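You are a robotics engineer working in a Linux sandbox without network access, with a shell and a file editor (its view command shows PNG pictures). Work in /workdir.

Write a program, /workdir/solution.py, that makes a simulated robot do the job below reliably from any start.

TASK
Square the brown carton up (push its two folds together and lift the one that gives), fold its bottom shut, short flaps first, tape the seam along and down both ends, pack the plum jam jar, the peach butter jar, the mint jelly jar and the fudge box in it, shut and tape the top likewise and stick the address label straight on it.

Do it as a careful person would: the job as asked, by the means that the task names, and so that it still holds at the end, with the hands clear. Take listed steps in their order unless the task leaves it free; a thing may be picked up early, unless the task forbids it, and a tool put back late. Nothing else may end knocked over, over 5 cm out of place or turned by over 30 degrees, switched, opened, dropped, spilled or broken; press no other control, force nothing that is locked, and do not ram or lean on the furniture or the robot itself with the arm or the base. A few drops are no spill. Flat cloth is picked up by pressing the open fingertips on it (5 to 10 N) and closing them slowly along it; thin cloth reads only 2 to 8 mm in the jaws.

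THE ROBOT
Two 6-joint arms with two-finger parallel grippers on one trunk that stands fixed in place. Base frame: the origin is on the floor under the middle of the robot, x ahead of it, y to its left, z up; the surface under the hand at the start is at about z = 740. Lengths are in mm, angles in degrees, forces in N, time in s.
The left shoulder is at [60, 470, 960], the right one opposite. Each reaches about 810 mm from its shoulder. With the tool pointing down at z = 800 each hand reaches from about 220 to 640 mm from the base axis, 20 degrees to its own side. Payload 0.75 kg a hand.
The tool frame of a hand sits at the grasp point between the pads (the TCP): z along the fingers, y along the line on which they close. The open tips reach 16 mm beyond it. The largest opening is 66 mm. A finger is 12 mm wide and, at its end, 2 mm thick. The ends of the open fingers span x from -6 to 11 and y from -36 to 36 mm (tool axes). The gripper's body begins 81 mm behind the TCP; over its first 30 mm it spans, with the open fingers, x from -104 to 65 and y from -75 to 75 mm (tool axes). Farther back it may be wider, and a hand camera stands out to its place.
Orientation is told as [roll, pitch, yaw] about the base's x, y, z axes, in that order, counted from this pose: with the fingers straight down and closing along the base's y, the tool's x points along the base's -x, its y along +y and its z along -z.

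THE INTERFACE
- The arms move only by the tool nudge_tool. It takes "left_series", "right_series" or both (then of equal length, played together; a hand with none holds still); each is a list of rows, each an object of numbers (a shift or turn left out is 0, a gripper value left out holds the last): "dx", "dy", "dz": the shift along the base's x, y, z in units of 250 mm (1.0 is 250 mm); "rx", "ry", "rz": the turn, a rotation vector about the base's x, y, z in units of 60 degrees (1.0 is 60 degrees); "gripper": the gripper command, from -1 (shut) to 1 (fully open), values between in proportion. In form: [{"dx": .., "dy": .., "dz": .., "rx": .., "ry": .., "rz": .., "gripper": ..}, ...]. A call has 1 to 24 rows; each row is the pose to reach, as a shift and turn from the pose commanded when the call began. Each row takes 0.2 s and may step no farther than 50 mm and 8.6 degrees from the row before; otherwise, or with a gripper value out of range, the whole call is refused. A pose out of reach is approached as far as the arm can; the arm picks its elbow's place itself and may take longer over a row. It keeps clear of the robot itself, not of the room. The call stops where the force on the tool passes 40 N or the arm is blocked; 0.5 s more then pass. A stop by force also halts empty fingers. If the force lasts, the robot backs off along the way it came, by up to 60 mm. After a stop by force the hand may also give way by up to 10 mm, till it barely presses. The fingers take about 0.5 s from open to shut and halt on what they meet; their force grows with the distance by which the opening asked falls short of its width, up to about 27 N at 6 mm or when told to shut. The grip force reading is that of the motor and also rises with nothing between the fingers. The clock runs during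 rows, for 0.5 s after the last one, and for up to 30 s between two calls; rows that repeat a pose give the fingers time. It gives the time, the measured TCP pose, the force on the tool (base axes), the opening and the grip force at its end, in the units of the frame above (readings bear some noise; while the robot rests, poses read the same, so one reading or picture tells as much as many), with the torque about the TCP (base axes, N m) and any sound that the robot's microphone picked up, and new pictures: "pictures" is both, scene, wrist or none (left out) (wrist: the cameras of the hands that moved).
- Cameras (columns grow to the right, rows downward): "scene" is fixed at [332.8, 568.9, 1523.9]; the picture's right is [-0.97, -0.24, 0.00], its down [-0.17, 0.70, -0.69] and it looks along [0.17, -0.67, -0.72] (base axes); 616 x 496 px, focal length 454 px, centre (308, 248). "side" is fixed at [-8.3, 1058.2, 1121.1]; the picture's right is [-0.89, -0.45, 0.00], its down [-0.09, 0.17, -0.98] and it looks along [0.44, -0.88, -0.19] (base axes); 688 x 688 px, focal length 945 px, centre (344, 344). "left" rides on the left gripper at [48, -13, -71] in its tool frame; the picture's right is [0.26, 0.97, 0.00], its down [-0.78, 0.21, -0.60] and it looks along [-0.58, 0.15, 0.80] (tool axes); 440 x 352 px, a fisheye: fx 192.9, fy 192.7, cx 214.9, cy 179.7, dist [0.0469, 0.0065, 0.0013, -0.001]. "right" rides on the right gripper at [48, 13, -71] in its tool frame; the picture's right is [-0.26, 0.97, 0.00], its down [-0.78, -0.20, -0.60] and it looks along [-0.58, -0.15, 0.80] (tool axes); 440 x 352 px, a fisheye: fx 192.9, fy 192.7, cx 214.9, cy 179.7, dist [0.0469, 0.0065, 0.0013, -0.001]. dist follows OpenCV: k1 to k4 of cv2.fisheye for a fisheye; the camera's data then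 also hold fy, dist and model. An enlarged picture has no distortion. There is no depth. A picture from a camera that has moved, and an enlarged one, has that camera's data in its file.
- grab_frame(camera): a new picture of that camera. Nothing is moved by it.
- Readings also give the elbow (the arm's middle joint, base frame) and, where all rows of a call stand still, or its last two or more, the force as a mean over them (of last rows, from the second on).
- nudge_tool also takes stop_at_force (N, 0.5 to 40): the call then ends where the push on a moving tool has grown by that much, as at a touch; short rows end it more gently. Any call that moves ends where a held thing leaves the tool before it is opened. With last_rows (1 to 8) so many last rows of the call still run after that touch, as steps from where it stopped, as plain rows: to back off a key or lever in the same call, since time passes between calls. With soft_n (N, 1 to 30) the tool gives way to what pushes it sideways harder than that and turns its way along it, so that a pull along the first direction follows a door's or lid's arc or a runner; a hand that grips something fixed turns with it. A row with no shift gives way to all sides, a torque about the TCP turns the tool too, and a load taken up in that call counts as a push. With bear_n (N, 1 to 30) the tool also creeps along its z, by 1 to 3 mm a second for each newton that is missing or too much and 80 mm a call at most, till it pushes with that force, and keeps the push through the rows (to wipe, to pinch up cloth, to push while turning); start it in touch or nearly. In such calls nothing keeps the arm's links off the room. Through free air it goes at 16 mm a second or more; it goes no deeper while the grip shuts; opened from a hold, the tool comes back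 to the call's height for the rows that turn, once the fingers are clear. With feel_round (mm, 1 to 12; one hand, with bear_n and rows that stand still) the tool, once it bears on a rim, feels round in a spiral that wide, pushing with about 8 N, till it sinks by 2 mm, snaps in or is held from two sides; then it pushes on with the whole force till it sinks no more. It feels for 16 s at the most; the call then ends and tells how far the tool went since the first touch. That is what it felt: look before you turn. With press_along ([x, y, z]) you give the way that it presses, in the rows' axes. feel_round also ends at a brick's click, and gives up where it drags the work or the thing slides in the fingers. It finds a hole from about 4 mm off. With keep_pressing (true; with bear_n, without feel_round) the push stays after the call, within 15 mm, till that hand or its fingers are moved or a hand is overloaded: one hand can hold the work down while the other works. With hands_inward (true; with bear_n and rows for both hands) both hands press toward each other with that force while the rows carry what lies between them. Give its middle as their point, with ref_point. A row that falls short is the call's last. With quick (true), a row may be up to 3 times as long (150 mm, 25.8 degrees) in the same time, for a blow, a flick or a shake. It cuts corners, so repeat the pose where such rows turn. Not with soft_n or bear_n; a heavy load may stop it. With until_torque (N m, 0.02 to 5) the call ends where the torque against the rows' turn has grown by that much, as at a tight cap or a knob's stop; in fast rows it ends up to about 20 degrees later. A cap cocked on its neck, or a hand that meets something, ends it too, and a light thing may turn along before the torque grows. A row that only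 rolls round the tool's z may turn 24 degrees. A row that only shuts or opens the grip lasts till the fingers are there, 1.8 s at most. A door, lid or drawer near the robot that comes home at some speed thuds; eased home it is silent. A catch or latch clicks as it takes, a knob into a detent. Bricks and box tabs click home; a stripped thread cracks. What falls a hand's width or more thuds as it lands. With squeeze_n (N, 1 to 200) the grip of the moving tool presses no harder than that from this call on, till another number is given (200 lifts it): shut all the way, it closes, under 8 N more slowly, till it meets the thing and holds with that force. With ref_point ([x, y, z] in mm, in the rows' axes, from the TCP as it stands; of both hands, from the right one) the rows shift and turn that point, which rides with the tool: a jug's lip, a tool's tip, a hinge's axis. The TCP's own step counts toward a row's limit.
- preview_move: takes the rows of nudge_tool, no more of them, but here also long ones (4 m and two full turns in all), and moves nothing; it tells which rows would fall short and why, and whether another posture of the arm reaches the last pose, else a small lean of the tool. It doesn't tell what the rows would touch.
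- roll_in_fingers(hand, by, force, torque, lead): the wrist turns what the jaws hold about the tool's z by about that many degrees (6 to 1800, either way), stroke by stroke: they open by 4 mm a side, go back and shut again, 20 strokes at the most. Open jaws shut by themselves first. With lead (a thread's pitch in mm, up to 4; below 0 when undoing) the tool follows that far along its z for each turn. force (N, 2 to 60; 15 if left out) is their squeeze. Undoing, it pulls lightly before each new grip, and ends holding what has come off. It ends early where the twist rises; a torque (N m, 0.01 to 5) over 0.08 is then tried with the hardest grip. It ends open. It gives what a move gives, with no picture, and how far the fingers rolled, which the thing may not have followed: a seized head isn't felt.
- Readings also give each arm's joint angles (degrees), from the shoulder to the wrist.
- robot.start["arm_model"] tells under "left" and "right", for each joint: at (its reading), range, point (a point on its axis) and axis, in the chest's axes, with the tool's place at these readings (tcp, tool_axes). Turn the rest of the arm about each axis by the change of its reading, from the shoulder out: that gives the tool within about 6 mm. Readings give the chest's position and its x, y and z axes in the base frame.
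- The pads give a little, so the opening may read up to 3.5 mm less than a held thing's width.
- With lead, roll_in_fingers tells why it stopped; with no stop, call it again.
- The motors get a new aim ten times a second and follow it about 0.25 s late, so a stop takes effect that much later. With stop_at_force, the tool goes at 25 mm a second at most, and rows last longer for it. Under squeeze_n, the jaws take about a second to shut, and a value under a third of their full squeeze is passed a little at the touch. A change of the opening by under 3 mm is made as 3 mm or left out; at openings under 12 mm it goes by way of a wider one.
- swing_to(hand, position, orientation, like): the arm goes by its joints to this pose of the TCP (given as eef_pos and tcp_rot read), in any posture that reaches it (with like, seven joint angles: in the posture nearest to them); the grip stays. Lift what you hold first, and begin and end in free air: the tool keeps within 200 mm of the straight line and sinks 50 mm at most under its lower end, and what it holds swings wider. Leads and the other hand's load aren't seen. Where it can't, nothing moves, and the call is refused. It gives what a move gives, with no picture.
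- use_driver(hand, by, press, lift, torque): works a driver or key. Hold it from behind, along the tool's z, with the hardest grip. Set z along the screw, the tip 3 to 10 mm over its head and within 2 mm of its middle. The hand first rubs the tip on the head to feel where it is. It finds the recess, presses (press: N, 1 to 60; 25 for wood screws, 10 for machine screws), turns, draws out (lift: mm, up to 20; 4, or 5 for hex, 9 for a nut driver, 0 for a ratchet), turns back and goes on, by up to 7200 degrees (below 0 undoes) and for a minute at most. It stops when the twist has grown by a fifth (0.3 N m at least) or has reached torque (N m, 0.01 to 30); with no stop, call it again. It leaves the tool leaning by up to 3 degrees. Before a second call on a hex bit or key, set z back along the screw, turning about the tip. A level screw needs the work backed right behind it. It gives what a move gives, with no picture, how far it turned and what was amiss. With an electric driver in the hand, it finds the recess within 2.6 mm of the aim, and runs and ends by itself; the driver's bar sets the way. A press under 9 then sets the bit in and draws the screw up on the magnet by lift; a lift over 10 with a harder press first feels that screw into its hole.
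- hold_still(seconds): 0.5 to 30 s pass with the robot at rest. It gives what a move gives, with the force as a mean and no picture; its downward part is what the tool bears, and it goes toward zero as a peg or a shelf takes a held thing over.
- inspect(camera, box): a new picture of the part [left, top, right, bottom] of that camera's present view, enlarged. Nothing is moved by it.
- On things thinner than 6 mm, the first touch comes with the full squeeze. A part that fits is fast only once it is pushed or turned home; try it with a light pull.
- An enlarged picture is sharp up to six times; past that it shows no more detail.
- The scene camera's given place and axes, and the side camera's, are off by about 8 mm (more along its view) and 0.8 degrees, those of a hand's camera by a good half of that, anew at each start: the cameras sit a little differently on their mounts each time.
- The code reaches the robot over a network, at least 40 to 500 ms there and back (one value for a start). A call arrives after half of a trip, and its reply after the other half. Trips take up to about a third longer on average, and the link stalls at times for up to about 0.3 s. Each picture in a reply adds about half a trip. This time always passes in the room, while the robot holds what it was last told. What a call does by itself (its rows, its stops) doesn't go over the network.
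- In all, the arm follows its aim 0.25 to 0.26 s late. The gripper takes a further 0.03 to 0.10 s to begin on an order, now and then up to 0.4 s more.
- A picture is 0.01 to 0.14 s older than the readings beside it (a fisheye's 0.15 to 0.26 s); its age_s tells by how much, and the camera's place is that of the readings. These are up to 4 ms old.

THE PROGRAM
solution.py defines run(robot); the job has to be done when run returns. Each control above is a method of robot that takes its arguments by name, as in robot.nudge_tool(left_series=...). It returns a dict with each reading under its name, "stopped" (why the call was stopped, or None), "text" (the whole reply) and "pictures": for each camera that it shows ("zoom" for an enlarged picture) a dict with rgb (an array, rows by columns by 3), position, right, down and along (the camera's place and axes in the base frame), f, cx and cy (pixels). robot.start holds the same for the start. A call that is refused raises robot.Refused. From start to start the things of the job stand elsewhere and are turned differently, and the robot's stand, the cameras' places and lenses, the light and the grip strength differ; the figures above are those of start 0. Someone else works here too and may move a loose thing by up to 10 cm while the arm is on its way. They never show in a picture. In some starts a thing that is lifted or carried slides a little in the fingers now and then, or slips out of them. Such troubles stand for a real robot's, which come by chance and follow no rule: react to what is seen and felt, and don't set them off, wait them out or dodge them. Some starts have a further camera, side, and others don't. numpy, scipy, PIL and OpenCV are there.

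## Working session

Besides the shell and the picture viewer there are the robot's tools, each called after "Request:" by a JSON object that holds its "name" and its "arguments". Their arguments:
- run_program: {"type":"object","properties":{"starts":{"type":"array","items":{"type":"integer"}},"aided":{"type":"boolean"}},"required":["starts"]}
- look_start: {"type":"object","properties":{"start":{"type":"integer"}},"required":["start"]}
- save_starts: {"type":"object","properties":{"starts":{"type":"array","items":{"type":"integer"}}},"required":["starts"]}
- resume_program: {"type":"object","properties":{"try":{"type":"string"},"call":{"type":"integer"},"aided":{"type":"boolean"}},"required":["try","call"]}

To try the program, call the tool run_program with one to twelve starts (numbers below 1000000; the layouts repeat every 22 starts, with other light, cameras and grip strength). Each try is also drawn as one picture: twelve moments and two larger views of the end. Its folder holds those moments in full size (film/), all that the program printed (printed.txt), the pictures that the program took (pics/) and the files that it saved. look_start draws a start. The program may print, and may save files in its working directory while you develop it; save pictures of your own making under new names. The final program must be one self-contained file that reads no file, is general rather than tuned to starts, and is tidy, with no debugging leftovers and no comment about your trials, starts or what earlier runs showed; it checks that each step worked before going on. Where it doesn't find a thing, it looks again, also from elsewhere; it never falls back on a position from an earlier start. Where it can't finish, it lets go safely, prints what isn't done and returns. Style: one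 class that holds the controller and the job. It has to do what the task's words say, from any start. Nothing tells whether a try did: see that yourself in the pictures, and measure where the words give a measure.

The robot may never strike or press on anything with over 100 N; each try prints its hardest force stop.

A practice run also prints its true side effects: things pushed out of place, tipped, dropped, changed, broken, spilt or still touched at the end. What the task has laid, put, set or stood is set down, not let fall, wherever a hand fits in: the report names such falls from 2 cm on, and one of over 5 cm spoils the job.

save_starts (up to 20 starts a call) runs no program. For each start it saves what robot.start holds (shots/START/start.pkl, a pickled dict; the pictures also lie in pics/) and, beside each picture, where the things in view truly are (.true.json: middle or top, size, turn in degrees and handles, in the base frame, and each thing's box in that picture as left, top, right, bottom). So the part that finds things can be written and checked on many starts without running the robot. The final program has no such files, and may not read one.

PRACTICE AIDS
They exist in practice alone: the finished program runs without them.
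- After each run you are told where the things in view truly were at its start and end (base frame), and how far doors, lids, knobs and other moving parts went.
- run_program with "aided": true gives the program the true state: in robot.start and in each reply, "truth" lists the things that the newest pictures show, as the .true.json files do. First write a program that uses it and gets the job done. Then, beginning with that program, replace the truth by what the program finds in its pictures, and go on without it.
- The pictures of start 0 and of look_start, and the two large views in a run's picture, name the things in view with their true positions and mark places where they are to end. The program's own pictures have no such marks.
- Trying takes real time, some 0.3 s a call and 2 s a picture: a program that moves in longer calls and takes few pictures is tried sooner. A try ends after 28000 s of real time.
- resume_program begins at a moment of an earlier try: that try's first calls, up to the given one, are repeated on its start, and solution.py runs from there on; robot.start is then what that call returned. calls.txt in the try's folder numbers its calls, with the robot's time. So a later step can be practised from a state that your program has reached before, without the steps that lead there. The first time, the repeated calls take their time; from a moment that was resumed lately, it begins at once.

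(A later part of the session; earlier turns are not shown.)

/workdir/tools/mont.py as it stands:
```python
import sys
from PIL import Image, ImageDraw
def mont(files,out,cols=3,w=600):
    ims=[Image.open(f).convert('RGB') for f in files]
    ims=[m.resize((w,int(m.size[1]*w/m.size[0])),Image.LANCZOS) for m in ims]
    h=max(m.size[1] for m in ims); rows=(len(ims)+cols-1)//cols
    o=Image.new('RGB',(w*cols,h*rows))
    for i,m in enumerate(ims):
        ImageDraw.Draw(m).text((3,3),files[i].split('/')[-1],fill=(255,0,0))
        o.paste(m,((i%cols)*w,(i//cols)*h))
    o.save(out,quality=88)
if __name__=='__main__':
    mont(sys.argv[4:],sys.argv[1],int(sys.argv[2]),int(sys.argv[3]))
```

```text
truly, at the start (base frame, mm): brown carton middle [415.0, 132.0, 742.0], turned -90.0 degrees; plum jam jar middle [279.0, 447.0, 773.0], turned -25.0 degrees; brown carton inside top [373.0, 132.0, 816.0], turned -90.0 degrees; peach butter jar middle [630.0, 157.0, 773.0], turned 79.0 degrees; mint jelly jar middle [593.0, -56.0, 773.0], turned 69.0 degrees; fudge box middle [501.0, -423.0, 760.0], turned -166.0 degrees; address label middle [365.0, 430.0, 815.0], turned -90.0 degrees; label feeder middle [391.0, 430.0, 777.0], turned -90.0 degrees; brown carton left wall middle [415.0, 160.0, 748.0], turned to 2.0 degrees (shut 90.0, open 0.0); brown carton left bottom flap middle [334.0, 160.0, 748.0], turned to 0.0 degrees (shut 90.0, open 0.0); brown carton left top flap middle [496.0, 160.0, 748.0], turned to 0.0 degrees (shut 90.0, open 0.0); brown carton front bottom flap middle [330.0, 132.0, 742.0], turned to 0.0 degrees (shut 90.0, open 0.0); brown carton front top flap middle [500.0, 132.0, 742.0], turned to 0.0 degrees (shut 90.0, open 0.0)
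truly, at the end (base frame, mm): brown carton middle [380.0, -74.0, 790.0], turned 155.0 degrees; plum jam jar middle [343.0, -17.0, 780.0], turned 175.0 degrees; brown carton inside top [412.0, -7.0, 748.0], turned 155.0 degrees; peach butter jar middle [450.0, -66.0, 780.0], turned -6.0 degrees; mint jelly jar middle [373.0, 53.0, 780.0], turned 148.0 degrees; fudge box middle [423.0, 9.0, 765.0], turned -114.0 degrees; address label middle [421.0, 21.0, 840.0], turned -115.0 degrees; brown carton right top flap middle [351.0, 24.0, 834.0], turned to 89.8 degrees (shut 90.0, open 0.0); brown carton front top flap middle [396.0, -41.0, 838.0], turned to 90.2 degrees (shut 90.0, open 0.0); brown carton back top flap middle [422.0, 29.0, 838.0], turned to 89.9 degrees (shut 90.0, open 0.0); brown carton right wall middle [317.0, 38.0, 790.0], turned to 87.3 degrees (shut 90.0, open 0.0); brown carton left top flap middle [467.0, -35.0, 834.0], turned to 89.8 degrees (shut 90.0, open 0.0); brown carton back wall middle [438.0, 63.0, 790.0], turned to 92.7 degrees (shut 90.0, open 0.0); red tape gun middle [442.0, -209.0, 769.0], turned 7.0 degrees; brown carton left wall middle [501.0, -49.0, 790.0], turned to 87.3 degrees (shut 90.0, open 0.0); brown carton front bottom flap middle [396.0, -41.0, 742.0], turned to 90.0 degrees (shut 90.0, open 0.0)
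truly, parts that move: brown carton left wall turns from 90 (shut) to 0 (open) degrees: 2 at the start, 2 to 135 on the way, 87.3 at the end; brown carton left bottom flap turns from 90 (shut) to 0 (open) degrees: 0 at the start, -0.5 to 171.3 on the way, 89.7 at the end; brown carton left top flap turns from 90 (shut) to 0 (open) degrees: 0 at the start, -0.4 to 94.5 on the way, 89.8 at the end; brown carton front bottom flap turns from 90 (shut) to 0 (open) degrees: 0 at the start, 0 to 90.7 on the way, 90 at the end; brown carton front top flap turns from 90 (shut) to 0 (open) degrees: 0 at the start, -0.9 to 90.3 on the way, 90.2 at the end; brown carton back wall turns from 90 (shut) to 0 (open) degrees: 178 at the start, 45 to 178 on the way, 92.7 at the end; brown carton back bottom flap turns from 90 (shut) to 0 (open) degrees: 0 at the start, -0.7 to 90.5 on the way, 90 at the end; brown carton back top flap turns from 90 (shut) to 0 (open) degrees: 0 at the start, -1.5 to 90.4 on the way, 89.9 at the end
through label 948

start 227: the program ran to its end; ended at 1090 s after 700 calls; force stops 0; side effects: none; picture: runs/125_start227/film.png
truly, at the start (base frame, mm): brown carton middle [453.0, 36.0, 742.0], turned -100.0 degrees; plum jam jar middle [508.0, 362.0, 773.0], turned -164.0 degrees; brown carton inside top [412.0, 43.0, 816.0], turned -100.0 degrees; peach butter jar middle [283.0, 252.0, 773.0], turned 31.0 degrees; mint jelly jar middle [405.0, -509.0, 773.0], turned -80.0 degrees; fudge box middle [529.0, -451.0, 760.0], turned 39.0 degrees; address label middle [365.0, 330.0, 815.0], turned -90.0 degrees; brown carton back bottom flap middle [344.0, -92.0, 751.0], turned to 0.0 degrees (shut 90.0, open 0.0); brown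 carton right bottom flap middle [343.0, -120.0, 744.0], turned to -0.0 degrees (shut 90.0, open 0.0); brown carton back wall middle [428.0, -107.0, 751.0], turned to 178.0 degrees (shut 90.0, open 0.0); brown carton back top flap middle [512.0, -121.0, 751.0], turned to 0.0 degrees (shut 90.0, open 0.0); brown carton front bottom flap middle [370.0, 51.0, 742.0], turned to 0.0 degrees (shut 90.0, open 0.0); red tape gun middle [439.0, -313.0, 769.0], turned 6.0 degrees; brown carton left bottom flap middle [378.0, 78.0, 748.0], turned to 0.0 degrees (shut 90.0, open 0.0); brown carton left wall middle [458.0, 63.0, 748.0], turned to 2.0 degrees (shut 90.0, open 0.0); brown carton front top flap middle [537.0, 21.0, 742.0], turned to 0.0 degrees (shut 90.0, open 0.0)
truly, at the end (base frame, mm): brown carton middle [381.0, -67.0, 790.0], turned 158.0 degrees; plum jam jar middle [342.0, -9.0, 780.0], turned 174.0 degrees; brown carton inside top [409.0, 2.0, 748.0], turned 158.0 degrees; peach butter jar middle [449.0, -52.0, 780.0], turned -51.0 degrees; mint jelly jar middle [366.0, 65.0, 780.0], turned 121.0 degrees; fudge box middle [420.0, 23.0, 765.0], turned 68.0 degrees; address label middle [419.0, 31.0, 840.0], turned -113.0 degrees; brown carton right top flap middle [346.0, 29.0, 834.0], turned to 89.8 degrees (shut 90.0, open 0.0); brown carton front top flap middle [395.0, -33.0, 838.0], turned to 90.2 degrees (shut 90.0, open 0.0); brown carton back top flap middle [417.0, 39.0, 838.0], turned to 89.8 degrees (shut 90.0, open 0.0); brown carton left top flap middle [465.0, -23.0, 834.0], turned to 89.8 degrees (shut 90.0, open 0.0); brown carton right wall middle [312.0, 42.0, 790.0], turned to 87.3 degrees (shut 90.0, open 0.0); brown carton back wall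 middle [431.0, 73.0, 790.0], turned to 92.7 degrees (shut 90.0, open 0.0); label feeder middle [391.0, 330.0, 777.0], turned -90.0 degrees; brown carton left wall middle [500.0, -36.0, 790.0], turned to 87.3 degrees (shut 90.0, open 0.0); brown carton right bottom flap middle [346.0, 29.0, 745.0], turned to 89.7 degrees (shut 90.0, open 0.0)
truly, parts that move: brown carton back bottom flap turns from 90 (shut) to 0 (open) degrees: 0 at the start, 0 to 90.5 on the way, 90 at the end; brown carton right bottom flap turns from 90 (shut) to 0 (open) degrees: -0 at the start, -1.5 to 162.7 on the way, 89.7 at the end; brown carton back wall turns from 90 (shut) to 0 (open) degrees: 178 at the start, 45 to 178 on the way, 92.7 at the end; brown carton back top flap turns from 90 (shut) to 0 (open) degrees: 0 at the start, -3.1 to 90.3 on the way, 89.8 at the end; brown carton front bottom flap turns from 90 (shut) to 0 (open) degrees: 0 at the start, 0 to 90.8 on the way, 90 at the end; brown carton left bottom flap turns from 90 (shut) to 0 (open) degrees: 0 at the start, -0.4 to 164.6 on the way, 89.7 at the end; brown carton left wall turns from 90 (shut) to 0 (open) degrees: 2 at the start, 2 to 135 on the way, 87.3 at the end; brown carton front top flap turns from 90 (shut) to 0 (open) degrees: 0 at the start, -0.8 to 90.3 on the way, 90.2 at the end
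through label 1090

start 228: the program ran to its end; ended at 1052 s after 633 calls; force stops 0; side effects: none; picture: runs/125_start228/film.png
truly, at the start (base frame, mm): brown carton middle [386.0, 99.0, 742.0], turned -85.0 degrees; plum jam jar middle [620.0, -123.0, 773.0], turned -42.0 degrees; brown carton inside top [344.0, 95.0, 816.0], turned -85.0 degrees; peach butter jar middle [642.0, 270.0, 773.0], turned 167.0 degrees; mint jelly jar middle [545.0, -446.0, 773.0], turned 100.0 degrees; fudge box middle [741.0, -407.0, 760.0], turned -13.0 degrees; address label middle [432.0, 367.0, 815.0], turned -122.0 degrees; brown carton left wall middle [383.0, 126.0, 748.0], turned to 2.0 degrees (shut 90.0, open 0.0); brown carton left top flap middle [464.0, 133.0, 748.0], turned to 0.0 degrees (shut 90.0, open 0.0); brown carton left bottom flap middle [302.0, 119.0, 748.0], turned to 0.0 degrees (shut 90.0, open 0.0); brown carton front top flap middle [470.0, 106.0, 742.0], turned to 0.0 degrees (shut 90.0, open 0.0); brown carton front bottom flap middle [301.0, 91.0, 742.0], turned to 0.0 degrees (shut 90.0, open 0.0); brown carton back wall middle [399.0, -46.0, 751.0], turned to 178.0 degrees (shut 90.0, open 0.0); label feeder middle [454.0, 354.0, 777.0], turned -122.0 degrees; brown carton back top flap middle [483.0, -38.0, 751.0], turned to 0.0 degrees (shut 90.0, open 0.0); brown carton back bottom flap middle [314.0, -53.0, 751.0], turned to 0.0 degrees (shut 90.0, open 0.0)
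truly, at the end (base frame, mm): brown carton middle [380.0, -76.0, 790.0], turned 156.0 degrees; plum jam jar middle [368.0, 54.0, 780.0], turned 36.0 degrees; brown carton inside top [410.0, -8.0, 748.0], turned 156.0 degrees; peach butter jar middle [343.0, -17.0, 780.0], turned 25.0 degrees; mint jelly jar middle [491.0, -1.0, 780.0], turned 95.0 degrees; fudge box middle [421.0, 11.0, 763.0], turned 66.0 degrees; address label middle [419.0, 19.0, 840.0], turned -114.0 degrees; brown carton right top flap middle [350.0, 19.0, 834.0], turned to 89.8 degrees (shut 90.0, open 0.0); brown carton front top flap middle [395.0, -42.0, 838.0], turned to 90.1 degrees (shut 90.0, open 0.0); brown carton back top flap middle [422.0, 27.0, 838.0], turned to 89.9 degrees (shut 90.0, open 0.0); brown carton right wall middle [315.0, 34.0, 790.0], turned to 88.7 degrees (shut 90.0, open 0.0); brown carton left top flap middle [468.0, -34.0, 834.0], turned to 89.8 degrees (shut 90.0, open 0.0); brown carton back wall middle [437.0, 61.0, 790.0], turned to 91.3 degrees (shut 90.0, open 0.0); brown carton left wall middle [502.0, -48.0, 790.0], turned to 88.7 degrees (shut 90.0, open 0.0); brown carton front bottom flap middle [395.0, -42.0, 742.0], turned to 90.0 degrees (shut 90.0, open 0.0); brown carton back bottom flap middle [422.0, 27.0, 742.0], turned to 90.0 degrees (shut 90.0, open 0.0)
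truly, parts that move: brown carton left wall turns from 90 (shut) to 0 (open) degrees: 2 at the start, 2 to 135 on the way, 88.7 at the end; brown carton left top flap turns from 90 (shut) to 0 (open) degrees: 0 at the start, 0 to 97 on the way, 89.8 at the end; brown carton left bottom flap turns from 90 (shut) to 0 (open) degrees: 0 at the start, -0.8 to 167.2 on the way, 89.7 at the end; brown carton front top flap turns from 90 (shut) to 0 (open) degrees: 0 at the start, -0.7 to 90.3 on the way, 90.1 at the end; brown carton front bottom flap turns from 90 (shut) to 0 (open) degrees: 0 at the start, 0 to 91.3 on the way, 90 at the end; brown carton back wall turns from 90 (shut) to 0 (open) degrees: 178 at the start, 45 to 178 on the way, 91.3 at the end; brown carton back top flap turns from 90 (shut) to 0 (open) degrees: 0 at the start, -3.2 to 90.5 on the way, 89.9 at the end; brown carton back bottom flap turns from 90 (shut) to 0 (open) degrees: 0 at the start, -0.2 to 90.8 on the way, 90 at the end
through label 1051

start 229: the program ran to its end; ended at 1048 s after 678 calls; force stops 0; side effects: none; picture: runs/125_start229/film.png
truly, at the start (base frame, mm): brown carton middle [402.0, 13.0, 742.0], turned -82.0 degrees; plum jam jar middle [486.0, 439.0, 773.0], turned 29.0 degrees; brown carton inside top [360.0, 8.0, 816.0], turned -82.0 degrees; peach butter jar middle [504.0, 176.0, 773.0], turned 174.0 degrees; mint jelly jar middle [561.0, -446.0, 773.0], turned -170.0 degrees; fudge box middle [661.0, -170.0, 760.0], turned 172.0 degrees; address label middle [500.0, 290.0, 815.0], turned -65.0 degrees; label feeder middle [523.0, 301.0, 777.0], turned -65.0 degrees; brown carton left wall middle [398.0, 40.0, 748.0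], turned to 2.0 degrees (shut 90.0, open 0.0); brown carton back bottom flap middle [337.0, -142.0, 751.0], turned to 0.0 degrees (shut 90.0, open 0.0); brown carton left bottom flap middle [318.0, 30.0, 748.0], turned to 0.0 degrees (shut 90.0, open 0.0); brown carton left top flap middle [479.0, 51.0, 748.0], turned to 0.0 degrees (shut 90.0, open 0.0); brown carton front bottom flap middle [318.0, 2.0, 742.0], turned to 0.0 degrees (shut 90.0, open 0.0); brown carton back wall middle [421.0, -131.0, 751.0], turned to 178.0 degrees (shut 90.0, open 0.0); brown carton front top flap middle [486.0, 24.0, 742.0], turned to 0.0 degrees (shut 90.0, open 0.0); brown carton back top flap middle [505.0, -119.0, 751.0], turned to 0.0 degrees (shut 90.0, open 0.0)
truly, at the end (base frame, mm): brown carton middle [378.0, -68.0, 790.0], turned 154.0 degrees; plum jam jar middle [341.0, -11.0, 780.0], turned -86.0 degrees; brown carton inside top [411.0, -2.0, 748.0], turned 154.0 degrees; peach butter jar middle [451.0, -66.0, 780.0], turned 62.0 degrees; mint jelly jar middle [375.0, 60.0, 780.0], turned -94.0 degrees; fudge box middle [427.0, 20.0, 765.0], turned -117.0 degrees; address label middle [426.0, 23.0, 840.0], turned -115.0 degrees; brown carton right top flap middle [352.0, 28.0, 834.0], turned to 89.9 degrees (shut 90.0, open 0.0); brown carton front top flap middle [395.0, -35.0, 838.0], turned to 90.2 degrees (shut 90.0, open 0.0); brown carton back top flap middle [425.0, 33.0, 838.0], turned to 90.2 degrees (shut 90.0, open 0.0); brown carton right wall middle [318.0, 44.0, 790.0], turned to 88.7 degrees (shut 90.0, open 0.0); brown carton left top flap middle [468.0, -30.0, 834.0], turned to 89.9 degrees (shut 90.0, open 0.0); brown carton back wall middle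 [441.0, 66.0, 790.0], turned to 91.3 degrees (shut 90.0, open 0.0); brown carton left wall middle [501.0, -46.0, 790.0], turned to 88.7 degrees (shut 90.0, open 0.0); brown carton back bottom flap middle [425.0, 33.0, 742.0], turned to 90.0 degrees (shut 90.0, open 0.0); brown carton front bottom flap middle [395.0, -35.0, 742.0], turned to 90.0 degrees (shut 90.0, open 0.0)
truly, parts that move: brown carton left wall turns from 90 (shut) to 0 (open) degrees: 2 at the start, 2 to 135 on the way, 88.7 at the end; brown carton back bottom flap turns from 90 (shut) to 0 (open) degrees: 0 at the start, -0.7 to 90.6 on the way, 90 at the end; brown carton left bottom flap turns from 90 (shut) to 0 (open) degrees: 0 at the start, -2 to 163.9 on the way, 89.7 at the end; brown carton left top flap turns from 90 (shut) to 0 (open) degrees: 0 at the start, 0 to 95.3 on the way, 89.9 at the end; brown carton front bottom flap turns from 90 (shut) to 0 (open) degrees: 0 at the start, -0.8 to 90.9 on the way, 90 at the end; brown carton back wall turns from 90 (shut) to 0 (open) degrees: 178 at the start, 45 to 178 on the way, 91.3 at the end; brown carton front top flap turns from 90 (shut) to 0 (open) degrees: 0 at the start, -0.8 to 90.4 on the way, 90.2 at the end; brown carton back top flap turns from 90 (shut) to 0 (open) degrees: 0 at the start, -2.5 to 90.6 on the way, 90.2 at the end
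through label 1048

start 230: the program ran to its end; ended at 1128 s after 666 calls; force stops 0; side effects: none; picture: runs/125_start230/film.png
truly, at the start (base frame, mm): brown carton middle [425.0, 117.0, 742.0], turned -95.0 degrees; plum jam jar middle [531.0, 321.0, 773.0], turned 68.0 degrees; brown carton inside top [383.0, 120.0, 816.0], turned -95.0 degrees; peach butter jar middle [379.0, 308.0, 773.0], turned -78.0 degrees; mint jelly jar middle [706.0, -194.0, 773.0], turned -50.0 degrees; fudge box middle [404.0, -459.0, 760.0], turned 36.0 degrees; address label middle [384.0, 447.0, 815.0], turned -103.0 degrees; brown carton back bottom flap middle [329.0, -21.0, 751.0], turned to 0.0 degrees (shut 90.0, open 0.0); brown carton back wall middle [414.0, -28.0, 751.0], turned to 178.0 degrees (shut 90.0, open 0.0); label feeder middle [409.0, 441.0, 777.0], turned -103.0 degrees; brown carton back top flap middle [498.0, -35.0, 751.0], turned to 0.0 degrees (shut 90.0, open 0.0); red tape gun middle [439.0, -213.0, 769.0], turned 6.0 degrees; brown carton front bottom flap middle [341.0, 124.0, 742.0], turned to 0.0 degrees (shut 90.0, open 0.0); brown carton left bottom flap middle [347.0, 151.0, 748.0], turned to 0.0 degrees (shut 90.0, open 0.0); brown carton left wall middle [428.0, 144.0, 748.0], turned to 2.0 degrees (shut 90.0, open 0.0); brown carton front top flap middle [510.0, 110.0, 742.0], turned to 0.0 degrees (shut 90.0, open 0.0)
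truly, at the end (base frame, mm): brown carton middle [379.0, -69.0, 790.0], turned 156.0 degrees; plum jam jar middle [337.0, -12.0, 780.0], turned -60.0 degrees; brown carton inside top [409.0, -1.0, 748.0], turned 156.0 degrees; peach butter jar middle [451.0, -64.0, 780.0], turned 169.0 degrees; mint jelly jar middle [367.0, 61.0, 780.0], turned 46.0 degrees; fudge box middle [423.0, 18.0, 763.0], turned -113.0 degrees; address label middle [421.0, 26.0, 840.0], turned -114.0 degrees; brown carton right top flap middle [349.0, 26.0, 834.0], turned to 89.8 degrees (shut 90.0, open 0.0); brown carton front top flap middle [394.0, -35.0, 838.0], turned to 90.1 degrees (shut 90.0, open 0.0); brown carton back top flap middle [422.0, 34.0, 838.0], turned to 90.0 degrees (shut 90.0, open 0.0); brown carton right wall middle [315.0, 41.0, 790.0], turned to 88.9 degrees (shut 90.0, open 0.0); brown carton left top flap middle [467.0, -28.0, 834.0], turned to 89.8 degrees (shut 90.0, open 0.0); brown carton back wall middle [437.0, 68.0, 790.0], turned to 91.1 degrees (shut 90.0, open 0.0); red tape gun middle [445.0, -213.0, 769.0], turned 6.0 degrees; brown carton left wall middle [501.0, -42.0, 790.0], turned to 88.9 degrees (shut 90.0, open 0.0); brown carton front bottom flap middle [394.0, -35.0, 742.0], turned to 90.0 degrees (shut 90.0, open 0.0)
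truly, parts that move: brown carton back bottom flap turns from 90 (shut) to 0 (open) degrees: 0 at the start, -0.8 to 90.6 on the way, 90 at the end; brown carton back wall turns from 90 (shut) to 0 (open) degrees: 178 at the start, 45 to 178 on the way, 91.1 at the end; brown carton back top flap turns from 90 (shut) to 0 (open) degrees: 0 at the start, -0.1 to 90.4 on the way, 90 at the end; brown carton front bottom flap turns from 90 (shut) to 0 (open) degrees: 0 at the start, -0.7 to 90.9 on the way, 90 at the end; brown carton left bottom flap turns from 90 (shut) to 0 (open) degrees: 0 at the start, -1.5 to 160.1 on the way, 89.7 at the end; brown carton left wall turns from 90 (shut) to 0 (open) degrees: 2 at the start, 2 to 135 on the way, 88.9 at the end; brown carton front top flap turns from 90 (shut) to 0 (open) degrees: 0 at the start, -0.1 to 90.3 on the way, 90.1 at the end; brown carton left top flap turns from 90 (shut) to 0 (open) degrees: 0 at the start, 0 to 95.7 on the way, 89.8 at the end
through label 1128

start 231: the program ran to its end; ended at 1009 s after 617 calls; force stops 0; side effects: none; picture: runs/125_start231/film.png
truly, at the start (base frame, mm): plum jam jar middle [597.0, 365.0, 773.0], turned -34.0 degrees; brown carton inside top [343.0, 65.0, 816.0], turned -79.0 degrees; peach butter jar middle [431.0, 476.0, 773.0], turned -103.0 degrees; mint jelly jar middle [459.0, -510.0, 773.0], turned 74.0 degrees; fudge box middle [681.0, -314.0, 760.0], turned 71.0 degrees; address label middle [359.0, 278.0, 815.0], turned -85.0 degrees; label feeder middle [385.0, 280.0, 777.0], turned -85.0 degrees; brown carton left wall middle [379.0, 100.0, 748.0], turned to 2.0 degrees (shut 90.0, open 0.0); brown carton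 left top flap middle [459.0, 115.0, 748.0], turned to 0.0 degrees (shut 90.0, open 0.0); brown carton left bottom flap middle [299.0, 85.0, 748.0], turned to 0.0 degrees (shut 90.0, open 0.0); brown carton front top flap middle [468.0, 88.0, 742.0], turned to 0.0 degrees (shut 90.0, open 0.0); brown carton front bottom flap middle [301.0, 57.0, 742.0], turned to 0.0 degrees (shut 90.0, open 0.0); brown carton back bottom flap middle [327.0, -86.0, 751.0], turned to 0.0 degrees (shut 90.0, open 0.0); brown carton back wall middle [411.0, -70.0, 751.0], turned to 178.0 degrees (shut 90.0, open 0.0); brown carton back top flap middle [494.0, -54.0, 751.0], turned to 0.0 degrees (shut 90.0, open 0.0); red tape gun middle [439.0, -313.0, 769.0], turned 6.0 degrees
truly, at the end (base frame, mm): brown carton middle [374.0, -69.0, 790.0], turned 155.0 degrees; plum jam jar middle [329.0, -11.0, 780.0], turned -165.0 degrees; peach butter jar middle [445.0, -63.0, 780.0], turned 127.0 degrees; mint jelly jar middle [365.0, 62.0, 780.0], turned -115.0 degrees; fudge box middle [419.0, 19.0, 765.0], turned 65.0 degrees; address label middle [413.0, 23.0, 840.0], turned -115.0 degrees; brown carton right top flap middle [346.0, 28.0, 834.0], turned to 89.8 degrees (shut 90.0, open 0.0); brown carton front top flap middle [390.0, -35.0, 838.0], turned to 90.1 degrees (shut 90.0, open 0.0); brown carton back top flap middle [418.0, 34.0, 838.0], turned to 89.6 degrees (shut 90.0, open 0.0); brown carton right wall middle [312.0, 43.0, 790.0], turned to 88.1 degrees (shut 90.0, open 0.0); brown carton left top flap middle [462.0, -30.0, 834.0], turned to 89.8 degrees (shut 90.0, open 0.0); brown carton back wall middle [434.0, 67.0, 790.0], turned to 91.9 degrees (shut 90.0, open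 0.0); label feeder middle [384.0, 281.0, 777.0], turned -85.0 degrees; brown carton left wall middle [496.0, -44.0, 790.0], turned to 88.1 degrees (shut 90.0, open 0.0); brown carton front bottom flap middle [390.0, -35.0, 742.0], turned to 90.0 degrees (shut 90.0, open 0.0); brown carton back bottom flap middle [418.0, 34.0, 742.0], turned to 90.0 degrees (shut 90.0, open 0.0)
truly, parts that move: brown carton left wall turns from 90 (shut) to 0 (open) degrees: 2 at the start, 2 to 135 on the way, 88.1 at the end; brown carton left top flap turns from 90 (shut) to 0 (open) degrees: 0 at the start, 0 to 92.8 on the way, 89.8 at the end; brown carton left bottom flap turns from 90 (shut) to 0 (open) degrees: 0 at the start, 0 to 172 on the way, 89.7 at the end; brown carton front top flap turns from 90 (shut) to 0 (open) degrees: 0 at the start, -0.6 to 90.3 on the way, 90.1 at the end; brown carton front bottom flap turns from 90 (shut) to 0 (open) degrees: 0 at the start, -1.1 to 90.8 on the way, 90 at the end; brown carton back bottom flap turns from 90 (shut) to 0 (open) degrees: 0 at the start, -1.1 to 90.1 on the way, 90 at the end; brown carton back wall turns from 90 (shut) to 0 (open) degrees: 178 at the start, 45 to 178 on the way, 91.9 at the end; brown carton back top flap turns from 90 (shut) to 0 (open) degrees: 0 at the start, -1.5 to 90.4 on the way, 89.6 at the end
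through label 1009
```

```bash
cd /workdir; ./lg 125 220 bottom 170 | tail -45; echo; ./lg 125 222 fudge 170 | tail -14; grep -c MISHAP runs/125_*/log.txt
```

```text
! seen tape gun 0.6 [-1.7 0. 0. ] 0.0
err [-0.4 0.2] -0
[150 55 84] p-0.8 e [-1 0 -8] F-4 rs
! grip [46.7 -0.5 -0.1] [0.2 -3.4 -1.1] 0.84
[145 -45 84] p-0.6 e [0 -1 -5] F-2 rs
[116 -45 84] p-0.7 e [1 1 -7] F-6
[110 -45 84 20] p6.0 e [14 -4 -5] F-7
[110 -32 84 20] p5.2 e [14 -3 -7] F-8 r
[110 -32 84 24] p7.1 e [14 -3 -8] F-7 r
[110 -20 84 24] p6.3 e [12 -3 -9] F-8 rr
[110 -6 84 24] p6.4 e [12 -3 -9] F-8 rr
[116 -6 84] p-0.8 e [0 0 -1] F-4 rr
! grip [38.2 0.3 -0. ] [-0.2 -3.8 -1.5] 0.75
[116 26 86] p-0.8 e [-1 2 -7] F-7 rr
[92 24 88] p-0.3 e [1 0 1] F-5 rr
[84 4 88] p-0.4 e [2 -2 11] F1 rr
[76 -7 88] p-0.4 e [5 -2 21] F8 rrr
[55 -9 88] p-0.7 e [1 -4 22] F1 rrrr
! begun 4
hold | l e[6 -5 27] F[2 -2 16] o0 | r e[-1 -3 22] F[4 2 1] o22
[-20 -9 86] p-0.5 e [4 -3 22] F2 rr
[-75 -9 84] p-0.2 e [5 -3 22] F0 rrrr
[-128 -4 78] p-0.5 e [4 -1 3] F-4 rrrrr
[-132 -14 40] p-1.8 e [4 -1 6] F-4 rrrrr
! grip [38. -0.4 -0.5] [0.1 -2.8 0.3] 0.74
[-132 -14 40] p-1.8 e [2 0 8] F-2 rrrrr
[-116 -14 40] p-3.1 e [-2 0 -5] F-6 rrrrr
[-110 -14 40 -20] p-12.2 e [-12 -3 -6] F-6 rrrrrr
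[-110 -32 40 -20] p-11.3 e [-11 -4 0] F-0 rrrrrr
[-110 -52 40 -20] p-10.3 e [-11 -3 0] F-1 rrrrrrr
[-110 -52 40 -24] p-11.7 e [-11 -3 -3] F-4 rrrrrrr
[-110 -52 47 -24] p-9.9 e [-13 -2 -4] F-6 rrrrrrr
[-110 -52 54 -24] p-8.5 e [-15 -3 -4] F-6 rrrrrrrs
[-150 50 48] p-1.3 e [1 1 -8] F-6 rrrrrrrs
[0 120 45] p-2.2 e [0 2 -10] F-8 rrrrrrrs
! taped 5 7
! put_gun_back:1821 ['heard: thud, thud', 'stopped in row 13 (right hand): the held thing left the tool; the commanded pose is now the measured one']
! MISHAP stopped in row 13 (right hand): the held thing left the tool; the commanded pose is now the measured one
! searched tape gun 0.25 [-88.3 248.3 -357.9] 277.0
! searched tape gun 0.24 [246.7 -118.3 -357.9] 168.5
! searched tape gun 0.22 [-55. 248.3 -357.9] 218.5
! fallen 0.0 None [363.9 -695.5 769. ] -44.6666666666672
! searched tape gun 0.39 [355.7 -62.9 -357.9] 323.0
! fallen 0.0 None [1695.5 -1595.1 769. ] 53.66666666666538
FAILED Unfinished('the tape gun was not found again') ['achieve:2234', 'retrieve:2189', 'search:1086']

== fudge 825
! carton upright [406.5 -6.6 -23.4 -0. ] [0. 0. 1. 1.] 0.82
err [1.2 -1.3] -0.2 true [-1. -1. -1. -0. 0.] plum[-58 -39 -60] peac[61 -38 -60] mint[-59 37 -60]
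! seen fudge box 0.86 [0. -1. 0.] -1.5
err [0.2 -1.2] -1
! seen fudge box 0.8 [0. 0. 0.] 0.0
err [0.2 -1.2] -1
turned 5.5 | l e[0 0 1] F[0 -1 -1] o66 | r e[0 -2 -6] F[-3 0 1] o0
! seen fudge box 0.09 [-17. -2. 2.] 6.0
! searched fudge box 0.77 [83. 28. 0.] 88.5
err [1.5 -0.2] 1
FAILED Unfinished('the fudge box is out of reach') ['achieve:2235', 'pack:1580', 'pick:1457', 'choose_grasp:1417']
runs/125_start220/log.txt:2
runs/125_start221/log.txt:0
runs/125_start222/log.txt:1
runs/125_start223/log.txt:0
runs/125_start224/log.txt:0
runs/125_start225/log.txt:0
runs/125_start226/log.txt:0
runs/125_start227/log.txt:2
runs/125_start228/log.txt:0
runs/125_start229/log.txt:1
runs/125_start230/log.txt:0
runs/125_start231/log.txt:0
```

```bash
cd /workdir && ./lg 125 222 mint 170 | tail -40; grep -B2 -A6 MISHAP runs/125_start227/log.txt runs/125_start229/log.txt runs/125_start222/log.txt | cut -c 14-200; ls runs/125_start220/pics | tail -30; cat src/o_tape.py | sed -n 1,175p
```

```text
== mint 780
! carton upright [405.5 -8.6 -22.9 0.1] [2. -1. 1. 3.] 0.86
err [2.4 -1.3] -0.7 true [-1. 1. -1. -0. 0.] plum[-58 -37 -59]1 peac[61 -38 -59]
! seen mint jelly jar 0.78 [0. -1. 0.] 0
err [-0.2 -1.5]
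! seen mint jelly jar 0.74 [-1. 0. 0.] 0
err [-0.2 -1.5]
picked mint jelly jar 30.0 0 | l e[-1 1 2] F[1 -2 0] o66 | r e[2 1 2] F[-4 0 1] o51
in | l e[-2 1 2] F[2 -1 0] o66 | r e[3 0 3] F[1 1 0] o51
down | l e[-2 1 2] F[1 -2 0] o66 | r e[2 3 8] F[0 0 5] o51
== fudge 825
! carton upright [406.5 -6.6 -23.4 -0. ] [0. 0. 1. 1.] 0.82
err [1.2 -1.3] -0.2 true [-1. -1. -1. -0. 0.] plum[-58 -39 -60] peac[61 -38 -60] mint[-59 37 -60]
! seen fudge box 0.86 [0. -1. 0.] -1.5
err [0.2 -1.2] -1
! seen fudge box 0.8 [0. 0. 0.] 0.0
err [0.2 -1.2] -1
turned 5.5 | l e[0 0 1] F[0 -1 -1] o66 | r e[0 -2 -6] F[-3 0 1] o0
! seen fudge box 0.09 [-17. -2. 2.] 6.0
! searched fudge box 0.77 [83. 28. 0.] 88.5
err [1.5 -0.2] 1
FAILED Unfinished('the fudge box is out of reach') ['achieve:2235', 'pack:1580', 'pick:1457', 'choose_grasp:1417']
t227/log.txt-[116 26 86] p-0.6 e [ 0 -1 -4] F-7
t227/log.txt-[160 100 50] p-1.4 e [ 1 0 -3] F-4
t227/log.txt:! MISHAP the tape would not take
t227/log.txt-! grip [34.9 0.2 -0.3] [-0.3 -3.7 2.5] 0.49
t227/log.txt-! carton inverted [406.3 21.4 -29.6 0.8] [52. 56. 90. 90.] 0.85
t227/log.txt-err [-0.6 -0.5] -0.2 true [ 3. 50. 54. 100. 95.]
t227/log.txt-! tape 0.29
t227/log.txt-folded left right | l e[ 3 -4 18] F[ 2 -1 11] o0 | r e[2 2 9] F[ 0 0 10] o0
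t227/log.txt-hold | l e[ 3 -7 28] F[ 1 -1 18] o0 | r e[ 0 0 -3] F[3 5 1] o50

t227/log.txt-in | l e[-2 1 3] F[ 1 -1 0] o66 | r e[ 1 -1 -1] F[0 2 0] o48
t227/log.txt-down | l e[-2 1 3] F[ 2 -1 0] o66 | r e[ 8 2 25] F[-2 -8 19] o48
t227/log.txt:! MISHAP the mint jelly jar did not get to its place
t227/log.txt-! carton upright [406.9 -2.4 -22.8 -1.5] [ 2. -4. 0. 3.] 0.82
t227/log.txt-err [2.3 1.1] -0.4 true [-3. -1. -1. 0. 0.] plum[-55 -33 -60] peac[ 62 -35 -60]
t227/log.txt-! seen mint jelly jar 0.79 [7. 2. 0.] 0
t227/log.txt-err [2.1 2. ]
t227/log.txt-! seen mint jelly jar 0.69 [1. 3. 0.] 0
t227/log.txt-err [2.1 2. ]

t229/log.txt-[116 26 86] p-0.7 e [ 0 1 -14] F-8 rsr
t229/log.txt-[160 100 50] p-1.7 e [ 3 -1 2] F-6 rsrs
t229/log.txt:! MISHAP the tape would not take
t229/log.txt-! grip [26.5 -0. -1.3] [-0.1 -4.3 -0.1] 0.73
t229/log.txt-! carton upright [407.7 -3.3 -25.3 -1.3] [50. 56. 92. 92.] 0.83
t229/log.txt-err [0.6 0. ] 0.0 true [-1. 52. 52. 88. 88.] plum[-57 -40 -60] peac[ 66 -40 -60] mint[-59 39 -60] fudg[ 7 26 -75]5
t229/log.txt-! tape 0.37
t229/log.txt-folded left | l e[ 2 -4 17] F[-1 0 12] o0 | r e[-1 0 5] F[ 2 0 -1] o66
t229/log.txt-folded right | l e[ 3 -4 17] F[-1 0 13] o0 | r e[ 3 2 10] F[-4 -5 13] o0

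t222/log.txt-picked plum jam jar -30.0 0 | l e[-1 -1 2] F[-6 3 2] o51 | r e[ 0 -1 -3] F[-1 0 0] o66
t222/log.txt-! carry_over:1490 ['stopped in row 6 (left hand): the held thing left the tool; the commanded pose is now the measured one']
t222/log.txt:! MISHAP stopped in row 6 (left hand): the held thing left the tool; the commanded pose is now the measured one
t222/log.txt-! carton upright [406.5 -5.8 -22.2 0.6] [2. 0. 1. 1.] 0.88
t222/log.txt-err [ 2.2 -0.6] 0.1 true [-1. 1. -0. -0. 0.]
t222/log.txt-! searched plum jam jar 0.4 [ 27. 49. -154.2] 0
t222/log.txt-! searched plum jam jar 0.4 [ 26. 49. -154.2] 0
t222/log.txt-! searched plum jam jar 0.43 [ 26. 50. -154.2] 0
t222/log.txt-! fallen 0.82 lying [703.2 270.5 766. ] 51.42531727701453
419_right.json
419_right.png
422_right.json
422_right.png
425_right.json
425_right.png
429_right.json
429_right.png
432_right.json
432_right.png
435_right.json
435_right.png
438_right.json
438_right.png
441_right.json
441_right.png
444_right.json
444_right.png
447_right.json
447_right.png
450_right.json
450_right.png
453_right.json
453_right.png
454_scene.json
454_scene.png
455_left.json
455_left.png
456_right.json
456_right.png

    # ------------------------------------------------------------------ taping

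    def gun_lying(self, raised=0, up=0):
        """The hand on the gun's handle, with the gun lying (0) or stood up on its roller (1).

        While the table bears the roller, the gun's weight can't turn it in the fingers.
        """
        centre, yaw = self.things[GUN]
        end = ROLLER - Z * 29
        axes = rz(yaw - 25 * raised) @ ry(36 * raised**2) @ rx(90 * raised)
        rest = vec(*centre[:2], TABLE + 29 + 13 * math.hypot(*axes[:2, 2]) + up)
        point = rest + rz(yaw) @ (end - GUN_CENTRE) + axes @ (self.gun_grip[0] - end)
        return point, axes @ self.gun_grip[1]

    def grip_gun(self):
        def handle(back=50):
            rot = self.gun_lying(.11)[1]
            return self.gun_lying()[0] - rot[:, 2] * back, rot

        self.gun_grip = GUN_GRIP
        for _ in range(4):
            if self.come_to(GUN, 'right', handle, flipped=True):
                self.go('right', handle(30) + (50,), handle(0), speed=60)
                self.grip('right', 0)
                if self.holds('right', GUN):
                    return
                self.leave_gun()
        raise Mishap('the tape gun could not be gripped')

    def leave_gun(self):
        self.let_go('right', 60)
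        self.shift('right', -130 * self.goal('right')[1][:, 2])

    def widen_gap(self):
        """Slides the gun aside for the time being, where it leaves too little room to work in."""
        low, high = self.gap()
        centre, yaw = self.things[GUN]
        side = rectangle(154, 62, 20) @ rz(yaw).T + (*centre[:2], TABLE)
        shift = 0
        while (high - low + shift < 480
               and self.clearance(side - Y * (shift + 5), (CARTON, GUN)) > 18):
            shift += 5
        if shift > 25:
            self.grip_gun()
            self.shift('right', -Y * shift, speed=40)
            self.put(GUN, self.things[GUN][0] - Y * shift, self.things[GUN][1])
            self.leave_gun()
            self.still_there(GUN, 'right')

    def take_gun(self):
        self.grip_gun()
        self.payload['right'], self.held, self.gun_place = .45, (GUN, 'right'), self.things[GUN]
        self.go('right', *[self.gun_lying(t) for t in np.linspace(.2, 1, 9)], turn=25)
        self.go('right', self.gun_lying(1, 30), self.gun_lying(1, self.things[CARTON][0][2] - 660))
        expect(self.holds('right', GUN), 'the tape gun slipped')

    def put_gun_back(self):
        if self.shape == 'upright':
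            self.put(GUN, *self.gun_home)
        self.go('right', self.gun_lying(1, self.things[CARTON][0][2] - 660))
        self.measure_gun()
        self.go('right', self.gun_lying(1, 30))
        self.settle('right', within=3)
        self.go('right', self.gun_lying(1), speed=40)
        self.go('right', *[self.gun_lying(t) for t in np.linspace(.9, .11, 9)], turn=25)
        self.held = None
        self.leave_gun()

    def roller_at(self, x, z, pitch, twist=0):
        """The hand that puts the roller here over the seam; a twist of the wrist presses it on."""
        centre, yaw = self.things[CARTON]
        axes = rz(yaw) @ ry(pitch) @ rx(90)
        point = centre + rz(yaw) @ vec(x, 0, z) + axes @ (self.gun_grip[0] - ROLLER)
        return point, rz(yaw) @ ry(pitch + twist) @ rx(90) @ self.gun_grip[1]

    def roll(self, *places, speed=30):
        self.go('right', *[self.roller_at(*place) for place in places], speed=speed, turn=15)
        self.tape_report(places[-1])

    def roller_push(self):
        """The level force at the roller, along the seam, that would explain the wrist's torque."""
        point, rot = self.pose('right')
        lever = rot @ self.gun_grip[1].T @ (ROLLER - self.gun_grip[0])
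        return self.torque('right') @ rz(self.things[CARTON][1])[:, 1] / lever[2] * 1000

    def roll_on_wall(self, k, heights, pitch):
        """Rolls along the far (1) or near (-1) end wall, pressing hard enough for the tape to take."""
        free, twist, push = self.roller_push(), 20, 5.7 if k > 0 else 8
        self.roll((k * 116, heights[0], pitch), speed=50)
        for z in heights:
            self.roll((k * 110, z, pitch, k * twist))
            while k * (self.roller_push() - free) < push and twist < 32:
                twist += 4
                self.roll((k * 110, z, pitch, k * twist))
        return k * twist

    def press_on_top(self, x, z, pitch):
        """Rolls to a place on the seam; gives the height to aim at for the right pressure."""
        self.roll((x, z, pitch), speed=40)
        return np.clip(z + self.give('right') - 22, -22, 0)

    def laid(self):
        """The stretches of tape that were heard to come off the roll since it last parted."""
        return ' '.join(self.sounds).split('snap')[-1].count('rip')

    def start_strip(self):
        """Lays the tape up the far end and round onto the top. Gives the height to go on at."""
        self.roll((160, 100, 50), (155, 80, 68), (150, 55, 84), speed=100)
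        self.measure_gun()
        self.roll((145, -45, 84), speed=80)
        self.settle('right', within=3)
        self.sounds = []
        self.roll_on_wall(1, (-45, -32, -20, -6), 84)
        far = self.laid()
        self.roll((116, -6, 84))
        self.measure_gun()
        self.roll((116, 26, 86))
        self.settle('right', within=6)
        if far >= 2:
            self.roll((92, 24, 88))
            z = self.press_on_top(84, 4, 88)
            z = self.press_on_top(76, z, 88)
            z = self.press_on_top(55, z, 88)
            if self.laid() > far:
                return z
            self.roll((55, 55, 86))
        self.roll((150, 55, 84), (160, 100, 50), speed=80)
        raise Mishap('the tape would not take')

    def tape_seam(self):
        """One strip up the far end, along the seam and down the near end. True if it ran unbroken."""
        z = self.start_strip()
        self.trace('! begun', self.laid())
        self.go('left', self.shifted('left', Z * 55), self.at(-20, 50, 40, HOLDING),
                self.at(-20, 50, -26, HOLDING), speed=60)
        self.trace('hold')
        self.sounds = []
        z = self.press_on_top(-20, z, 86)
        z = self.press_on_top(-75, z, 84)
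        self.roll((-100, z, 82), (-128, z + 5, 78))
        top = self.laid()
        self.roll((-132, -14, 40))
        self.measure_gun()
        self.roll((-132, -14, 40))
        self.settle('right', within=3)
        twist = self.roll_on_wall(-1, (-14, -32, -52), 40)
        whole = ' '.join(self.sounds).split('snap')[0].count('rip')
        for pitch in (47, 54, 60, 66):
            self.roll((-110, -52, pitch, twist))
            if self.sounds[-1:] == ['snap']:
                break
        self.roll((-125, -52, 48), (-150, -50, 48), (-150, 50, 48), speed=60)
        self.go('left', self.shifted('left', Z * 70), self.shifted('left', vec(30, 100, 100)))
        self.roll((0, 120, 45), speed=100)
        self.trace('! taped', top, whole)
        return top >= 3 and whole >= top + 2

    def seal(self, shape, shut):
        """Shuts the upper end of the carton and tapes it."""
        centre, yaw = self.find_carton(shape)
        taped = self.locate(TAPES[shape], self.views, centre, (6, 12), [yaw])[0] > .55
        self.trace('! tape', round(self.locate(TAPES[shape], self.views, centre, (6, 12), [yaw])[0], 2))
        if taped and self.taped == shape:
            return True
        if taped:
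            self.bends = np.full(4, 90)
        shut()
        self.take_gun()
        self.taped = shape if self.tape_seam() else None
        self.put_gun_back()
        return False
```

```bash
cd /workdir && P=runs/125_start220/pics; ls $P | tr '\n' ' ' | tail -c 900; echo; python3 tools/mont.py view/a.jpg 3 520 $(ls $P/*scene.png | tail -2) $(ls $P/4*_right.png | head -4) 
```

```text
.png 289_scene.json 289_scene.png 298_right.json 298_right.png 314_left.json 314_left.png 316_right.json 316_right.png 330_right.json 330_right.png 335_right.json 335_right.png 338_right.json 338_right.png 348_right.json 348_right.png 359_right.json 359_right.png 373_right.json 373_right.png 388_scene.json 388_scene.png 401_right.json 401_right.png 405_right.json 405_right.png 410_right.json 410_right.png 413_right.json 413_right.png 416_right.json 416_right.png 419_right.json 419_right.png 422_right.json 422_right.png 425_right.json 425_right.png 429_right.json 429_right.png 432_right.json 432_right.png 435_right.json 435_right.png 438_right.json 438_right.png 441_right.json 441_right.png 444_right.json 444_right.png 447_right.json 447_right.png 450_right.json 450_right.png 453_right.json 453_right.png 454_scene.json 454_scene.png 455_left.json 455_left.png 456_right.json 456_right.png 
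```

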